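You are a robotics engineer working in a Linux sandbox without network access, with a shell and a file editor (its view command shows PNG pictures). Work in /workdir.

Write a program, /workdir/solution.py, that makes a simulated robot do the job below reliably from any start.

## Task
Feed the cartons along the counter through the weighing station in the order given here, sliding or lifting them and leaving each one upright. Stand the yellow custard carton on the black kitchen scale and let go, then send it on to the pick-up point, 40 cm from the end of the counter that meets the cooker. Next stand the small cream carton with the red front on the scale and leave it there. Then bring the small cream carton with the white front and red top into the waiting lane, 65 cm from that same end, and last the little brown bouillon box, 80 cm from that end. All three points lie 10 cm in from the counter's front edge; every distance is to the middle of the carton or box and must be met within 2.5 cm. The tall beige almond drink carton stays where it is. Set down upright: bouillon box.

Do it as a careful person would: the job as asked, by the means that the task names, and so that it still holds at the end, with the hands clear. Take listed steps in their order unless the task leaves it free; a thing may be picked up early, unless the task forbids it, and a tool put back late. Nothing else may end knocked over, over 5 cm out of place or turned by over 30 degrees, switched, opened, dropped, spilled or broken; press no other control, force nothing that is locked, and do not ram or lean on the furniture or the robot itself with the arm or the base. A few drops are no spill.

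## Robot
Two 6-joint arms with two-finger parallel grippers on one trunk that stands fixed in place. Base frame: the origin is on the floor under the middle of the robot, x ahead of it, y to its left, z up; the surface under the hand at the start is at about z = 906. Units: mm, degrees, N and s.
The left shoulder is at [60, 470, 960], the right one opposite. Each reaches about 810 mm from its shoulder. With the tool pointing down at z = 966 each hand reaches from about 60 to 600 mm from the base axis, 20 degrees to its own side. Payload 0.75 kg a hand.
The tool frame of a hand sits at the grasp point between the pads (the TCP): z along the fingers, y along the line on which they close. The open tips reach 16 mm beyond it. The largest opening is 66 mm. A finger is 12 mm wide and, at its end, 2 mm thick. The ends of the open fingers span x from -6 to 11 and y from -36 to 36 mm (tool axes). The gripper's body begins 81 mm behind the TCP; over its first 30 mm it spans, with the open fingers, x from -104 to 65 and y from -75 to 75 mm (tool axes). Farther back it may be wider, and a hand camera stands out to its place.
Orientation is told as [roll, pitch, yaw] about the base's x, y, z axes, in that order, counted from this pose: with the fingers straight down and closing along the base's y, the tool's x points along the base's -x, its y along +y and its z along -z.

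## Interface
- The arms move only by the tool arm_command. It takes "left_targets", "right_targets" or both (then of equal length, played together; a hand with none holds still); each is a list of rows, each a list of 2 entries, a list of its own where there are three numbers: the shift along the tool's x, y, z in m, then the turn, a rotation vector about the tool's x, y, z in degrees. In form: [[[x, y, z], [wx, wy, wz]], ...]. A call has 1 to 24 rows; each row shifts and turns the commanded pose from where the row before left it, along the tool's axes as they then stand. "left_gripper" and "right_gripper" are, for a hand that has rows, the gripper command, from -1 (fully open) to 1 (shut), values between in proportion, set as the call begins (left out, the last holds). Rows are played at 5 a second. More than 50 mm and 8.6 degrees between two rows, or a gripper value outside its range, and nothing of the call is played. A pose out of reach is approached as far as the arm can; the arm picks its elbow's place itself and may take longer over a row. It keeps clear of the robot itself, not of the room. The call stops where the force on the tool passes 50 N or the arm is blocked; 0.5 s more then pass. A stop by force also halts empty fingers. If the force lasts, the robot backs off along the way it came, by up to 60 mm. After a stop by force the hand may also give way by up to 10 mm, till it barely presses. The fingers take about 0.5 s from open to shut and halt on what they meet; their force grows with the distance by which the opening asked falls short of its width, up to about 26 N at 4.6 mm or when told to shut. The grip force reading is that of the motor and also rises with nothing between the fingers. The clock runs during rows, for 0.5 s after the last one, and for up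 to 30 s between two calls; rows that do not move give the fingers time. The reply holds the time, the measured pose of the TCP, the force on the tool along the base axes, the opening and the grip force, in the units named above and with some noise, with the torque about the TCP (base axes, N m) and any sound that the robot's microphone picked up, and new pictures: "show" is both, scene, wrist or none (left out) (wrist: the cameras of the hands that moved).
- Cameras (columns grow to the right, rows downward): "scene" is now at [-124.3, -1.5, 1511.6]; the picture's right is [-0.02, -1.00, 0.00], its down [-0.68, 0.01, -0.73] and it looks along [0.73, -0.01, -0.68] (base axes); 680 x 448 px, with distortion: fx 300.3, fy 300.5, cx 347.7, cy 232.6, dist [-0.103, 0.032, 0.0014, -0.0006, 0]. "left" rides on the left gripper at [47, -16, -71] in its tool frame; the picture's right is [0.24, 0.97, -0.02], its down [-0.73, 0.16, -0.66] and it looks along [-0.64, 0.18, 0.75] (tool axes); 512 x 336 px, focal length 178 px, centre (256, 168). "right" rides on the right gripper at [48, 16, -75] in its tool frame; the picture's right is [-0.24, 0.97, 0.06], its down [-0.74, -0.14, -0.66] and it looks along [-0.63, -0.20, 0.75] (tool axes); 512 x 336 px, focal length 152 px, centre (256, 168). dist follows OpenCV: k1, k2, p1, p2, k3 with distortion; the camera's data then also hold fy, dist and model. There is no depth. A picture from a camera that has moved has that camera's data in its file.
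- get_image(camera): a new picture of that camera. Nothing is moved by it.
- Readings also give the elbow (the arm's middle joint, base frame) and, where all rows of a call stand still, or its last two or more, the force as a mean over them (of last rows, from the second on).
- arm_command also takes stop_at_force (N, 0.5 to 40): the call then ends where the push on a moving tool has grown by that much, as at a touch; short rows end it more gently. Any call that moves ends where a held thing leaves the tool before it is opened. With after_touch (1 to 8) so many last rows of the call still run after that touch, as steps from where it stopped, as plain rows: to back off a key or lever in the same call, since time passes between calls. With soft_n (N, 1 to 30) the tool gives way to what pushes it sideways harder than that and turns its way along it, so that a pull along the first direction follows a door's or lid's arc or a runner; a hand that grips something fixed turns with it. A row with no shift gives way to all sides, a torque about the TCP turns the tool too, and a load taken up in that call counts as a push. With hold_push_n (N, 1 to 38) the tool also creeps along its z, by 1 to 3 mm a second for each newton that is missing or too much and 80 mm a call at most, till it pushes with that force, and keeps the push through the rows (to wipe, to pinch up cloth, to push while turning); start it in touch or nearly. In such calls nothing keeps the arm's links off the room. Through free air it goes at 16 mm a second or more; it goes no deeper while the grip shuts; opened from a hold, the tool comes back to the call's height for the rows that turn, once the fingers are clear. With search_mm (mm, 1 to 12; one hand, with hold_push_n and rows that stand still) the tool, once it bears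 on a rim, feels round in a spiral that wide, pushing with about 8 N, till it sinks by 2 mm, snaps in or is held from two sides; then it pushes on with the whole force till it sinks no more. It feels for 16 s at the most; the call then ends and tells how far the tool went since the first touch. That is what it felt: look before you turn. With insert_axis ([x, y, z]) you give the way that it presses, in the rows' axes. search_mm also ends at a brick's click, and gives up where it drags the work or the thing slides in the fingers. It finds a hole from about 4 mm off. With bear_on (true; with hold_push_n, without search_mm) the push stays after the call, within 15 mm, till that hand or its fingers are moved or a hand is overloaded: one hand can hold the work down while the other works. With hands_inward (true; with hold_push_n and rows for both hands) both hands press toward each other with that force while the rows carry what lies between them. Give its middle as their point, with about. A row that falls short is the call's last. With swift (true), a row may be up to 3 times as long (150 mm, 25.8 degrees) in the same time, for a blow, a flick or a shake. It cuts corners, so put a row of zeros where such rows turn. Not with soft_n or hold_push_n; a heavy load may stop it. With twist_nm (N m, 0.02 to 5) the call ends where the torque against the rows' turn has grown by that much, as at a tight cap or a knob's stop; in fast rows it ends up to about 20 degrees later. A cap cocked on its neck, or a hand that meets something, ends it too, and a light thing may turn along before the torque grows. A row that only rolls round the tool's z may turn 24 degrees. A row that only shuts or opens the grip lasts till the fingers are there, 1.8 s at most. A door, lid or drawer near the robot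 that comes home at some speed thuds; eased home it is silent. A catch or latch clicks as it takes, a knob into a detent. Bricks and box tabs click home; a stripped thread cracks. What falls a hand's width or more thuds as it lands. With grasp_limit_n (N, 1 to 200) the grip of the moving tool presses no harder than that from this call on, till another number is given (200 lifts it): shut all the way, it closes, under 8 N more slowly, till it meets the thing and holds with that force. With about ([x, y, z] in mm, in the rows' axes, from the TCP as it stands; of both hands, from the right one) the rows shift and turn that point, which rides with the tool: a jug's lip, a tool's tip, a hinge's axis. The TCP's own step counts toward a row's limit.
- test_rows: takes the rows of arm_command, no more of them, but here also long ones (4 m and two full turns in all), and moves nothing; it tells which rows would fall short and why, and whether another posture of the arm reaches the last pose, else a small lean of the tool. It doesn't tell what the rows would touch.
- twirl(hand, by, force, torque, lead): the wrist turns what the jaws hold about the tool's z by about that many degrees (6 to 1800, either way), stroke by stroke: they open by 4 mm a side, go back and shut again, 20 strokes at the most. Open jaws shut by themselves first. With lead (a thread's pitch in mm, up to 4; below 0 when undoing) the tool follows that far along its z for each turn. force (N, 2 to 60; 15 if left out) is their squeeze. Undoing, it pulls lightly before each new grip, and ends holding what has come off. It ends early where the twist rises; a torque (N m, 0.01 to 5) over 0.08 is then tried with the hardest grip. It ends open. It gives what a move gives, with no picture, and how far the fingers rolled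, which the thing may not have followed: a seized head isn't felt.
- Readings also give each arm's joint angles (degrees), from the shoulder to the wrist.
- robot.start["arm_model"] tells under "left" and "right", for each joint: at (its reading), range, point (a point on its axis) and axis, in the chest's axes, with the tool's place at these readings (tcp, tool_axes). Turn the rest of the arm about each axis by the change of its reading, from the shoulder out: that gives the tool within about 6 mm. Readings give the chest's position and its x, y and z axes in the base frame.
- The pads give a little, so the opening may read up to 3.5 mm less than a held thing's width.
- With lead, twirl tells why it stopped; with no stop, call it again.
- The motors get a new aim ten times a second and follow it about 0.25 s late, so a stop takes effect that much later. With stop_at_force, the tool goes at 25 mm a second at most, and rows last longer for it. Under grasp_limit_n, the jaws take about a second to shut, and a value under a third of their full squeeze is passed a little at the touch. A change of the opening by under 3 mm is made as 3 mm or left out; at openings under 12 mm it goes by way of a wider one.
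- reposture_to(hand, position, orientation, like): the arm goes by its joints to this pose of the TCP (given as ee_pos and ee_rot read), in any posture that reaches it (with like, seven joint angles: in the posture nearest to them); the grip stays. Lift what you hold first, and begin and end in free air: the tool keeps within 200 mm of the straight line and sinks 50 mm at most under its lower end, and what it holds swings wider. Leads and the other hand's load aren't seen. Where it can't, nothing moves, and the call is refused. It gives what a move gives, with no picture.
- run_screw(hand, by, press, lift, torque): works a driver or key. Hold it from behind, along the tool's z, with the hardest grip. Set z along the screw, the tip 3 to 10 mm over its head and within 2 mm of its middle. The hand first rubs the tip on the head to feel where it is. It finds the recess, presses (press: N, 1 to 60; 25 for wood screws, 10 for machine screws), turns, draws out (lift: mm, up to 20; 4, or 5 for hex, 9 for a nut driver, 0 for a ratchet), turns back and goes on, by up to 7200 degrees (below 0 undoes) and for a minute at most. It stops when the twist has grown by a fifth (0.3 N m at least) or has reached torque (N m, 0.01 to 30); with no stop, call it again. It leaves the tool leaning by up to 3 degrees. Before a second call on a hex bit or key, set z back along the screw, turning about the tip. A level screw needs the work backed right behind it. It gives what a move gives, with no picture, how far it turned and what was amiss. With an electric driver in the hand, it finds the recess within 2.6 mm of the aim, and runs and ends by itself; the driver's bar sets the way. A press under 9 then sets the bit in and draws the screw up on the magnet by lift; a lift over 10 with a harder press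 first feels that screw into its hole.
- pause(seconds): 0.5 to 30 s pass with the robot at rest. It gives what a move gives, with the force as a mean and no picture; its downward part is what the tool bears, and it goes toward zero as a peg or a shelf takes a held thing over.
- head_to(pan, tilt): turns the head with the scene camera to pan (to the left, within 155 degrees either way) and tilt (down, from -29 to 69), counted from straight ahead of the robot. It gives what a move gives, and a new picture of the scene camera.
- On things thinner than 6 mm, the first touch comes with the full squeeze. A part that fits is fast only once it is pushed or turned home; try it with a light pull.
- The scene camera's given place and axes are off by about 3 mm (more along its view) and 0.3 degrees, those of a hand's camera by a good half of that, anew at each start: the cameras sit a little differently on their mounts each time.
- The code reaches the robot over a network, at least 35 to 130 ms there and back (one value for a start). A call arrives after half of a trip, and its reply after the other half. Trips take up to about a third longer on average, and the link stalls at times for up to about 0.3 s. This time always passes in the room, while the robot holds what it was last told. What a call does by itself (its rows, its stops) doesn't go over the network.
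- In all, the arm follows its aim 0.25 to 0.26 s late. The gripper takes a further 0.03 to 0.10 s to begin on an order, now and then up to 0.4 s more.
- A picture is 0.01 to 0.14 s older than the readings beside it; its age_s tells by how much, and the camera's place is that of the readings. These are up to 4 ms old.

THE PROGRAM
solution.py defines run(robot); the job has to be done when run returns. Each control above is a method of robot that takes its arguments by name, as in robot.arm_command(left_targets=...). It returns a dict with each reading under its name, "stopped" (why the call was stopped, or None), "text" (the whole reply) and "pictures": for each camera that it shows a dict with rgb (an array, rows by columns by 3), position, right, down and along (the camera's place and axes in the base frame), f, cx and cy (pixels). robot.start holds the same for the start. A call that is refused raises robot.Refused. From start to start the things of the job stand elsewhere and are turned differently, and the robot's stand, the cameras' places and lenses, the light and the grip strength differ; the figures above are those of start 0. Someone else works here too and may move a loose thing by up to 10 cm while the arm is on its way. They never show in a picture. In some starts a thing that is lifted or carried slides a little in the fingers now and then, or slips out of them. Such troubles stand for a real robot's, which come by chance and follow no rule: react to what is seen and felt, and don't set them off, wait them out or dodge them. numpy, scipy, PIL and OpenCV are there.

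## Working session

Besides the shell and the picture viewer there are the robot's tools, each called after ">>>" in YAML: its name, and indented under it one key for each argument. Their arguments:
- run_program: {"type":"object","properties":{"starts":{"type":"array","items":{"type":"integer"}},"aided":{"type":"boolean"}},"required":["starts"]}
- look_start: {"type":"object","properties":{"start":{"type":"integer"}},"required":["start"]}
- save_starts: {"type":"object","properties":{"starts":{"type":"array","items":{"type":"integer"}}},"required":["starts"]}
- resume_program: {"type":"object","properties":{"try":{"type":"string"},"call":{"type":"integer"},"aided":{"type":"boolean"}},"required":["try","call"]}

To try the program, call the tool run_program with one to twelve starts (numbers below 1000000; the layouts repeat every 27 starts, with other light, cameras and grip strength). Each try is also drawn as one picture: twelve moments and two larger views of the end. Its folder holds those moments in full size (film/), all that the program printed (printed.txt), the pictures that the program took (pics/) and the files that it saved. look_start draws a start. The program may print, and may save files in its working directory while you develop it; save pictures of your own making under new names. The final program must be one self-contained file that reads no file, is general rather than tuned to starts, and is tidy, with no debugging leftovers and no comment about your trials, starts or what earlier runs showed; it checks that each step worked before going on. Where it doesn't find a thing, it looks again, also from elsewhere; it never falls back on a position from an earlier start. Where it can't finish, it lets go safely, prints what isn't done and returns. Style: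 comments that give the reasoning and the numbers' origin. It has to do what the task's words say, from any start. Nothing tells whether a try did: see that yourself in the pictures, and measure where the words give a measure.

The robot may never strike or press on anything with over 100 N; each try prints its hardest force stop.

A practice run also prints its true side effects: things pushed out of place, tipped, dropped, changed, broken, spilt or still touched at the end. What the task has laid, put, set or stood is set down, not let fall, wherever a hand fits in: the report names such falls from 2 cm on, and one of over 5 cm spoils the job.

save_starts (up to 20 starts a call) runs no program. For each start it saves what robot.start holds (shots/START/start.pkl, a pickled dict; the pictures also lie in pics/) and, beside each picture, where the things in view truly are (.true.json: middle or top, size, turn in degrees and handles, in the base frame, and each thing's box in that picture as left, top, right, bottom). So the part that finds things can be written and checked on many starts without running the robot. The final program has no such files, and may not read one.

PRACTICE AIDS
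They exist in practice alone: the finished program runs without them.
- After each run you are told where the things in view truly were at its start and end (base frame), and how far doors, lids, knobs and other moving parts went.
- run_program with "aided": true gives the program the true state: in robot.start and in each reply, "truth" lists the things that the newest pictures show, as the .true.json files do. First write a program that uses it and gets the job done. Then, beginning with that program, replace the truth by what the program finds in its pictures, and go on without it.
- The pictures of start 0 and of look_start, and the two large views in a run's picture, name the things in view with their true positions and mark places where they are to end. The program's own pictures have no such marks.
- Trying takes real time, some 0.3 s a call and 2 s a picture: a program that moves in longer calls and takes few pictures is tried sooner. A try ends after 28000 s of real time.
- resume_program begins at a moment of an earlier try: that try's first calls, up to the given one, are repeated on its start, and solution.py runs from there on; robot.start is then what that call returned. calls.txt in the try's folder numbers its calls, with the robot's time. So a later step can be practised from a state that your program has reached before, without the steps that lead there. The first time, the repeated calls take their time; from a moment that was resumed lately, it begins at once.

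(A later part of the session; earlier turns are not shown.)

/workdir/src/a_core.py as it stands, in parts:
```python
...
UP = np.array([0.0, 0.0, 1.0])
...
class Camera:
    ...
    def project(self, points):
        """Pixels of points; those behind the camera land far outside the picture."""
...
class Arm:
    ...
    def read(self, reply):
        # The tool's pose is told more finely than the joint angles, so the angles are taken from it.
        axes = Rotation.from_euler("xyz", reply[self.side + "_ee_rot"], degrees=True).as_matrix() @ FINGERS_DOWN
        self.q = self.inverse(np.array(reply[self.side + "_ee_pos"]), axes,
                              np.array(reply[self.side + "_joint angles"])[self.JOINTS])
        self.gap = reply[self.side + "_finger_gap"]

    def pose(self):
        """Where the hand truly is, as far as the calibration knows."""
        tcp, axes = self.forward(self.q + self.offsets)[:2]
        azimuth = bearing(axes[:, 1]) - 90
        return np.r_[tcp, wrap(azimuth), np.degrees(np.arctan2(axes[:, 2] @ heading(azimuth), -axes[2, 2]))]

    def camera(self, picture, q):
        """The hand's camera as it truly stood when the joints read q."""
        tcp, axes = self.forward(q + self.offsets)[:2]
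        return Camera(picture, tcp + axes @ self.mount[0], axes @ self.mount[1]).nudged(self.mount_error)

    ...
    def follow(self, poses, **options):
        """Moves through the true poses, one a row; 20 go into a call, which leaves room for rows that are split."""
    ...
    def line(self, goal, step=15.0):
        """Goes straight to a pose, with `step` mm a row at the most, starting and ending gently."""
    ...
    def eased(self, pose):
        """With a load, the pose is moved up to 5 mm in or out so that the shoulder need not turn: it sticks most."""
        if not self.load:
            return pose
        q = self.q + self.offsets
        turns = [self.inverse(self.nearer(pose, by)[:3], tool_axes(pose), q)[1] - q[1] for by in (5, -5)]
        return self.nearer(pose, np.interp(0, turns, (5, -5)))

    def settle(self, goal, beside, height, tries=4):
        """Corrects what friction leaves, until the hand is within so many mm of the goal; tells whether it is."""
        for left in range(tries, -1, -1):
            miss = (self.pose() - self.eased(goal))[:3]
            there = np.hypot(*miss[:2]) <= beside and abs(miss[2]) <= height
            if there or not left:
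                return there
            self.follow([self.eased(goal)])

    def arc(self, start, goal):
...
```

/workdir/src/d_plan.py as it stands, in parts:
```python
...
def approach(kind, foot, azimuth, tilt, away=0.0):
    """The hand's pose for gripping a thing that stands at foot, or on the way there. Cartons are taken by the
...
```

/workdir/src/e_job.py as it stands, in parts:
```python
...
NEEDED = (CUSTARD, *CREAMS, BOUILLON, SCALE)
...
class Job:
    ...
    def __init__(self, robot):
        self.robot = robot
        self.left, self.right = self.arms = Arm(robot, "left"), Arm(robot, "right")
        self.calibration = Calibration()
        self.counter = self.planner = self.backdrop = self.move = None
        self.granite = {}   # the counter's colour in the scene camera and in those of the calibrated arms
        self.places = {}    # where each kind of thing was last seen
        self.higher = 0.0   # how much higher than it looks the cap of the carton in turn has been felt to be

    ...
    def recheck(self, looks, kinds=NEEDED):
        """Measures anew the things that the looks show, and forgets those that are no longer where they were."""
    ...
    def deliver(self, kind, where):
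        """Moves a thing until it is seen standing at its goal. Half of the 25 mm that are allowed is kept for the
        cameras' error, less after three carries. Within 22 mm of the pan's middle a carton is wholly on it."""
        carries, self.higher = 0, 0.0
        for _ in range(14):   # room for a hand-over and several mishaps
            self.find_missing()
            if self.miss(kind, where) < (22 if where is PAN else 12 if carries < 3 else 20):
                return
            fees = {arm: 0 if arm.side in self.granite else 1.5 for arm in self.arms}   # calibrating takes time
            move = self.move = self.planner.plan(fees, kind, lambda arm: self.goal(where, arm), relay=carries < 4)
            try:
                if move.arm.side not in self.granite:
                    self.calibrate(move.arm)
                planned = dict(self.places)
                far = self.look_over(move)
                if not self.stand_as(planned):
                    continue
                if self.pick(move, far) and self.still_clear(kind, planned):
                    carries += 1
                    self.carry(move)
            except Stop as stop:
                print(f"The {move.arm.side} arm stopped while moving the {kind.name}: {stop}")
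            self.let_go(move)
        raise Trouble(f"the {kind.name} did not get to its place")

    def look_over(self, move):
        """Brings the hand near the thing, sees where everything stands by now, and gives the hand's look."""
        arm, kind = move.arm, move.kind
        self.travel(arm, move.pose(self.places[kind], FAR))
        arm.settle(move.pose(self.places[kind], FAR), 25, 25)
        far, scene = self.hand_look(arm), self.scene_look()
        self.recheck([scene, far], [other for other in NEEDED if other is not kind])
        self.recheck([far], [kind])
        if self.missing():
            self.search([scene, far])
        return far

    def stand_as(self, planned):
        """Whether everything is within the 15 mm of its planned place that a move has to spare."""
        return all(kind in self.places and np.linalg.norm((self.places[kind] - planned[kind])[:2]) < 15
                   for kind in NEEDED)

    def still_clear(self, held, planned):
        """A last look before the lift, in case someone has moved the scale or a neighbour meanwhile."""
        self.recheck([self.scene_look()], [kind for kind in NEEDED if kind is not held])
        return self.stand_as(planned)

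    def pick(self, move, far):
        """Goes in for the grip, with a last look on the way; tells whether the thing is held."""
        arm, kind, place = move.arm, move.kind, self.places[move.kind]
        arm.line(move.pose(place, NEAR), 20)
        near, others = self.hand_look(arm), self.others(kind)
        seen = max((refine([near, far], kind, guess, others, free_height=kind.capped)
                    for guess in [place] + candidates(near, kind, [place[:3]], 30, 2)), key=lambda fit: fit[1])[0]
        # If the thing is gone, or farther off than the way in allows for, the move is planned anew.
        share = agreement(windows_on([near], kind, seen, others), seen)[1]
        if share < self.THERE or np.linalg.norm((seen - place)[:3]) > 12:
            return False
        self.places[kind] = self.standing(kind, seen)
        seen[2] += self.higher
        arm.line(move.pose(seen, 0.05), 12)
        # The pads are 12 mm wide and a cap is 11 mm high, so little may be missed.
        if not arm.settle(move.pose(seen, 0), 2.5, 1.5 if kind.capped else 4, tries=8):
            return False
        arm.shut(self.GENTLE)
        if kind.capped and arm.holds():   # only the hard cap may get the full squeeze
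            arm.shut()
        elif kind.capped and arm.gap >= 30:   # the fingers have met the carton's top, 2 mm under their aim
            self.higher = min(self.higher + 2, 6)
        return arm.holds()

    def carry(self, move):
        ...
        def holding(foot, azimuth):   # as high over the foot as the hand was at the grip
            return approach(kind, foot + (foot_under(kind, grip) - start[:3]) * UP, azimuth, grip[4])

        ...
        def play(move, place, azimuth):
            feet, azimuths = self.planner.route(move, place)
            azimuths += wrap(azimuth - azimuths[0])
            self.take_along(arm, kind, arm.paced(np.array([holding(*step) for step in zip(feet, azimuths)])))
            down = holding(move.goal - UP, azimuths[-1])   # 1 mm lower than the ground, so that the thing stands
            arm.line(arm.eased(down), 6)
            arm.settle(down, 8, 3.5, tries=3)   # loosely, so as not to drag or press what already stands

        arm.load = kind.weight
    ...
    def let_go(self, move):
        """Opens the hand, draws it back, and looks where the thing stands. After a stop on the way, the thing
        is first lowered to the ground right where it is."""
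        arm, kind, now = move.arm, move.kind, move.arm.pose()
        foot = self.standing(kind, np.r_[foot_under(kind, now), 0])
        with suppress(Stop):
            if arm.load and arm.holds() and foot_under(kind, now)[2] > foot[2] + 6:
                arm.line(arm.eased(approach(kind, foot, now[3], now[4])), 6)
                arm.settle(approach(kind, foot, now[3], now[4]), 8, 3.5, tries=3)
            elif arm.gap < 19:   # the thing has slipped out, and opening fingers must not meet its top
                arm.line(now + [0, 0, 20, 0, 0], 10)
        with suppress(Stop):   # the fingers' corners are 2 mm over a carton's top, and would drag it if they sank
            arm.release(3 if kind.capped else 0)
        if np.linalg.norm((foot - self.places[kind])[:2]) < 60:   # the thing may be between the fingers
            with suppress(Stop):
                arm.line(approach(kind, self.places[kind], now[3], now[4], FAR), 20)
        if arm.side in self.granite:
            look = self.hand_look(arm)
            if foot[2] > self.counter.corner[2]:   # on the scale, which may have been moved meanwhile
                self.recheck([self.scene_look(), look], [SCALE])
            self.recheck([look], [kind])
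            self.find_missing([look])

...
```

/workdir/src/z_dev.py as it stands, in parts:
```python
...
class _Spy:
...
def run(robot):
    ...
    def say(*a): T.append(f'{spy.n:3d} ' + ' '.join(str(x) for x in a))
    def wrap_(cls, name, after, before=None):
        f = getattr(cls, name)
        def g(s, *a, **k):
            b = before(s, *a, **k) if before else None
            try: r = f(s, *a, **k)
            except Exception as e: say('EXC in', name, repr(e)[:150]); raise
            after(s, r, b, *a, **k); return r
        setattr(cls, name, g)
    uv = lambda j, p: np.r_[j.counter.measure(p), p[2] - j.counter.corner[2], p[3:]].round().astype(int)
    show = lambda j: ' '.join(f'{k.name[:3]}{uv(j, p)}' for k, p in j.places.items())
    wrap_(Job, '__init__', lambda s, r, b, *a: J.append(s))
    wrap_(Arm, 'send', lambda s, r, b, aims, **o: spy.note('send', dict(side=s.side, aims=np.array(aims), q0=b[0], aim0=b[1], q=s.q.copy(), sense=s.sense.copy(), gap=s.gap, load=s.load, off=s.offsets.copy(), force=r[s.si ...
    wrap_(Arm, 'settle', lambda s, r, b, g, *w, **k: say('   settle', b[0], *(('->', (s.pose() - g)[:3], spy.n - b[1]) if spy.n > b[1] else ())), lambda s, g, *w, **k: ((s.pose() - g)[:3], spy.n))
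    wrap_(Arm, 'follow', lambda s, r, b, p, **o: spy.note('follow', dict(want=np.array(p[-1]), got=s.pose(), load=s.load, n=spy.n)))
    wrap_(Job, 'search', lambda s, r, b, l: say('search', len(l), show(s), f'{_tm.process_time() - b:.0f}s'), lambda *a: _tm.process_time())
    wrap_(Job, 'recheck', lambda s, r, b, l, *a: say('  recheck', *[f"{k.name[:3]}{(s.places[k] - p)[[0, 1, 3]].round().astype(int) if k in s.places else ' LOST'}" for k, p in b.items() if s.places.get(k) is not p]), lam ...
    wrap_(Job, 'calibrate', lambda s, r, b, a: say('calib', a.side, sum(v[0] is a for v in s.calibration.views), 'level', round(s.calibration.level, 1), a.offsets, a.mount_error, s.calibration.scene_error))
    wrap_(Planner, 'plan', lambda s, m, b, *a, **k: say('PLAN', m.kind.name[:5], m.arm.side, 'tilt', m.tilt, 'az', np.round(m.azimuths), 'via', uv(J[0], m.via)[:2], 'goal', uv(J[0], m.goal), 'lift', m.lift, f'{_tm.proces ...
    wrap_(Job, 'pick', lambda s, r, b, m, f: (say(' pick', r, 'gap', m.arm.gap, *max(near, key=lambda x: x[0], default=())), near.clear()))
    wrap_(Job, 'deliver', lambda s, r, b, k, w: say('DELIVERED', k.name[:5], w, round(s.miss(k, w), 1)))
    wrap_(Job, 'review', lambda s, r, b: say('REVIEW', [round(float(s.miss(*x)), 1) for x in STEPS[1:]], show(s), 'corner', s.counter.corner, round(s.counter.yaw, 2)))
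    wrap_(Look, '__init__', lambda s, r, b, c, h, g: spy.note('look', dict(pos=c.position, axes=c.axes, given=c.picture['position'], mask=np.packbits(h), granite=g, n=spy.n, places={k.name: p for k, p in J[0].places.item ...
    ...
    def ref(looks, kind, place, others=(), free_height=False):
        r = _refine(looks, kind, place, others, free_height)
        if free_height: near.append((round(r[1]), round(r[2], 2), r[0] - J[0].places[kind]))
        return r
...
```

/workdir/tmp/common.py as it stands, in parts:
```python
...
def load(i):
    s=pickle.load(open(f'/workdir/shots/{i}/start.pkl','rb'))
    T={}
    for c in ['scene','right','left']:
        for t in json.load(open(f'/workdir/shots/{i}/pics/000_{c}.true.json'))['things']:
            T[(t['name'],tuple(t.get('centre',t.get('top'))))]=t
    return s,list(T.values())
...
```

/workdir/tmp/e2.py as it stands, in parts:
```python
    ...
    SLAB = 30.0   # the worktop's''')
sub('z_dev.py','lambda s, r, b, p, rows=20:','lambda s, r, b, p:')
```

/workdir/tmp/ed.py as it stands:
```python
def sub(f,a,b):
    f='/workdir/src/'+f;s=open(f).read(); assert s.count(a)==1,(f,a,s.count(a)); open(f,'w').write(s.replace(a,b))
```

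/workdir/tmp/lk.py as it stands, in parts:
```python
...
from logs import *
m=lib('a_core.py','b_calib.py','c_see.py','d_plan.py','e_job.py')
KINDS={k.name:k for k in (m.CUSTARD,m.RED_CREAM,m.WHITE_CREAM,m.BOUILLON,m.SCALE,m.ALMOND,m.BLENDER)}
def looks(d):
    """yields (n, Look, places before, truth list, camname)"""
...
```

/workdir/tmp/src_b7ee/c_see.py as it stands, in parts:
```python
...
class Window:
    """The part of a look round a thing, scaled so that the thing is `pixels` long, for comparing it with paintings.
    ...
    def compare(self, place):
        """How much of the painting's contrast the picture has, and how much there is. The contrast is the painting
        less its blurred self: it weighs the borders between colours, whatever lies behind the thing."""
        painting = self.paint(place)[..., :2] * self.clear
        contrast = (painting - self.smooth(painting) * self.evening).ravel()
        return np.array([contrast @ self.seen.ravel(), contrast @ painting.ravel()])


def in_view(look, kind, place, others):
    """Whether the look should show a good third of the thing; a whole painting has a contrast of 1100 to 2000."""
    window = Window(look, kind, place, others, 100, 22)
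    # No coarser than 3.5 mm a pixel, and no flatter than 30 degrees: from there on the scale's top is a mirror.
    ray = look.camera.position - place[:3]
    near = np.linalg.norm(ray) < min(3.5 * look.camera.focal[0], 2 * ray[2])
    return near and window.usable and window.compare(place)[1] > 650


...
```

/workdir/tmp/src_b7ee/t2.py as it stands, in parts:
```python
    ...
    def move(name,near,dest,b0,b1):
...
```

```bash
cd /workdir && python3 - <<'EOF'
import sys; sys.path.insert(0,'tmp')
from ed import sub
# ---- landing by feel
sub('a_core.py','''        self.gap = reply[self.side + "_finger_gap"]
''','''        self.gap = reply[self.side + "_finger_gap"]
        self.push = reply[self.side + "_wrist_force"][2]   # upward
''')
sub('a_core.py','''        """With a load, the pose is moved up to 5 mm in or out so that the shoulder need not turn: it sticks most."""
        if not self.load:
            return pose
''','''        """The pose, moved up to 5 mm in or out so that the shoulder need not turn: under a load it sticks most."""
''')
sub('a_core.py','''            miss = (self.pose() - self.eased(goal))[:3]
            there = np.hypot(*miss[:2]) <= beside and abs(miss[2]) <= height
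            if there or not left:
                return there
            self.follow([self.eased(goal)])
''','''            target = self.eased(goal) if self.load else goal
            miss = (self.pose() - target)[:3]
            there = np.hypot(*miss[:2]) <= beside and abs(miss[2]) <= height
            if there or not left:
                return there
            self.follow([target])

    def lower(self, goal):
        """Sets the load down, loosely, so as not to drag what already stands. A load that has slid in the fingers
        lands early. That is felt as a push of over 12 N, where the friction on the way down makes about 5."""
        for _ in range(4):
            self.line(self.eased(goal), 6)
            if self.push > 12 or self.settle(goal, 8, 3.5, tries=0):
                break
        self.load = 0.0
''')
sub('e_job.py','''            down = holding(move.goal - UP, azimuths[-1])   # 1 mm lower than the ground, so that the thing stands
            arm.line(arm.eased(down), 6)
            arm.settle(down, 8, 3.5, tries=3)   # loosely, so as not to drag or press what already stands
''','''            arm.lower(holding(move.goal - UP, azimuths[-1]))   # 1 mm lower than the ground, so that the thing stands
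''')
sub('e_job.py','''                arm.line(arm.eased(approach(kind, foot, now[3], now[4])), 6)
                arm.settle(approach(kind, foot, now[3], now[4]), 8, 3.5, tries=3)
''','''                arm.lower(approach(kind, foot, now[3], now[4]))
''')
# ---- slivers
sub('c_see.py','''    return near and window.usable and window.compare(place)[1] > 650
''','''    # At its rim a wide lens blows up a mere sliver, so the thing's upper middle has to be in the picture.
    spot = look.camera.project(place[:3] + 0.7 * kind.height * UP)
    inside = (spot > 0).all() and (spot < look.camera.size).all()
    return near and inside and window.usable and window.compare(place)[1] > 650
''')
# ---- repeated alarms
sub('e_job.py','''        self.higher = 0.0   # how''','''        self.alarms = []    # the things for whose sake a move of the present step was called off, once for each time
        self.higher = 0.0   # how''')
sub('e_job.py','''        carries, self.higher = 0, 0.0
        for _ in range(14):''','''        carries, self.alarms, self.higher = 0, [], 0.0
        for _ in range(18):''')
sub('e_job.py','''    def look_over(self, move):
''','''    def watched(self):
        """The things that are watched in case someone moves them. One that has seemed to move twice within a step
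        merely shows poorly from where the hand is; it is taken to stand where it was found again."""
        return [kind for kind in NEEDED if self.alarms.count(kind) < 2]

    def look_over(self, move):
''')
sub('e_job.py','''        self.recheck([scene, far], [other for other in NEEDED if other is not kind])
        self.recheck([far], [kind])
''','''        self.recheck([scene, far], [other for other in self.watched() if other is not kind])
        if kind in self.watched():
            self.recheck([far], [kind])
''')
sub('e_job.py','''        return all(kind in self.places and np.linalg.norm((self.places[kind] - planned[kind])[:2]) < 15
                   for kind in NEEDED)
''','''        moved = [kind for kind in NEEDED
                 if kind not in self.places or np.linalg.norm((self.places[kind] - planned[kind])[:2]) > 15]
        self.alarms += moved
        return not moved
''')
sub('e_job.py','''[kind for kind in NEEDED if kind is not held])''','''[kind for kind in self.watched() if kind is not held])''')
sub('e_job.py','''        if share < self.THERE or np.linalg.norm((seen - place)[:3]) > 12:
            return False
''','''        if (share < self.THERE and kind in self.watched()) or np.linalg.norm((seen - place)[:3]) > 12:
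            self.alarms.append(kind)
            return False
''')
sub('z_dev.py',"    wrap_(Arm, 'follow',","    wrap_(Arm, 'lower', lambda s, r, b, g: say('  lower', (s.pose() - g)[:3], 'push', s.push))\n    wrap_(Job, 'stand_as', lambda s, r, b, p: r or say(' ALARM', [k.name[:3] for k in s.alarms]))\n    wrap_(Arm, 'follow',")
sub('z_dev.py',"if free_height: near","if len(looks) == 2 and looks[0].camera.position[2] < 1400 and kind in J[0].places: near")
EOF
./build.sh a_core.py b_calib.py c_see.py d_plan.py e_job.py z_dev.py; cat src/[a-e]_*.py | awk 'length>120'
cd tmp; cat > r4.py <<'EOF'
from lk import *
import multiprocessing as mp
# how far inside the picture the target's upper middle is in the look that follows each release
def one(d):
    try: V=looks(d);L=[e for e in pickle.load(open(d+'/log.pkl','rb')) if e[0]!='note']
    except Exception as e: return []
    out=[]
    for v in V:
        if v['cam']!='scene' and v['n']>19 and -1 in L[v['n']-2][1].values():
            c=v['look'].camera;tcp=np.array(L[v['n']-2][2][v['cam']+'_ee_pos'])
            K,p=min(((k,p) for k,p in v['places'].items() if k is not m.SCALE),key=lambda x:np.linalg.norm(x[1][:2]-tcp[:2]))
            px=c.project(p[:3]+K.height*.7*m.UP);f,w=m.Window(v['look'],K,p,[],100,22).compare(p)
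            out.append((K.name[:3],int(min(px.min(),(np.array(c.size)-px).min())),float(f/w)))
    return out
if __name__=='__main__':
    cv2.setNumThreads(0)
    R=sum(mp.Pool(2).map(one,[d for d in sorted(glob.glob('/workdir/runs/0[234]*')) if os.path.exists(d+'/log.pkl')]),[])
    for k in 'cus red whi bou'.split(): print(k,'margin',sorted(r[1] for r in R if r[0]==k)[:5],'share',np.round(sorted(r[2] for r in R if r[0]==k)[:7],2).tolist())
EOF
timeout 560 python3 r4.py
```

```text
cus margin [27, 37, 49, 54, 55] share [-0.09, -0.01, 0.03, 0.08, 0.08, 0.09, 0.18]
red margin [34, 51, 58, 59, 61] share [-0.06, -0.01, -0.0, 0.03, 0.39, 0.46, 0.49]
whi margin [100, 103, 107, 111, 112] share [-0.03, -0.02, -0.01, 0.0, 0.01, 0.05, 0.05]
bou margin [10, 11, 15, 32, 71] share [0.37, 0.38, 0.41, 0.46, 0.46, 0.47, 0.48]
```

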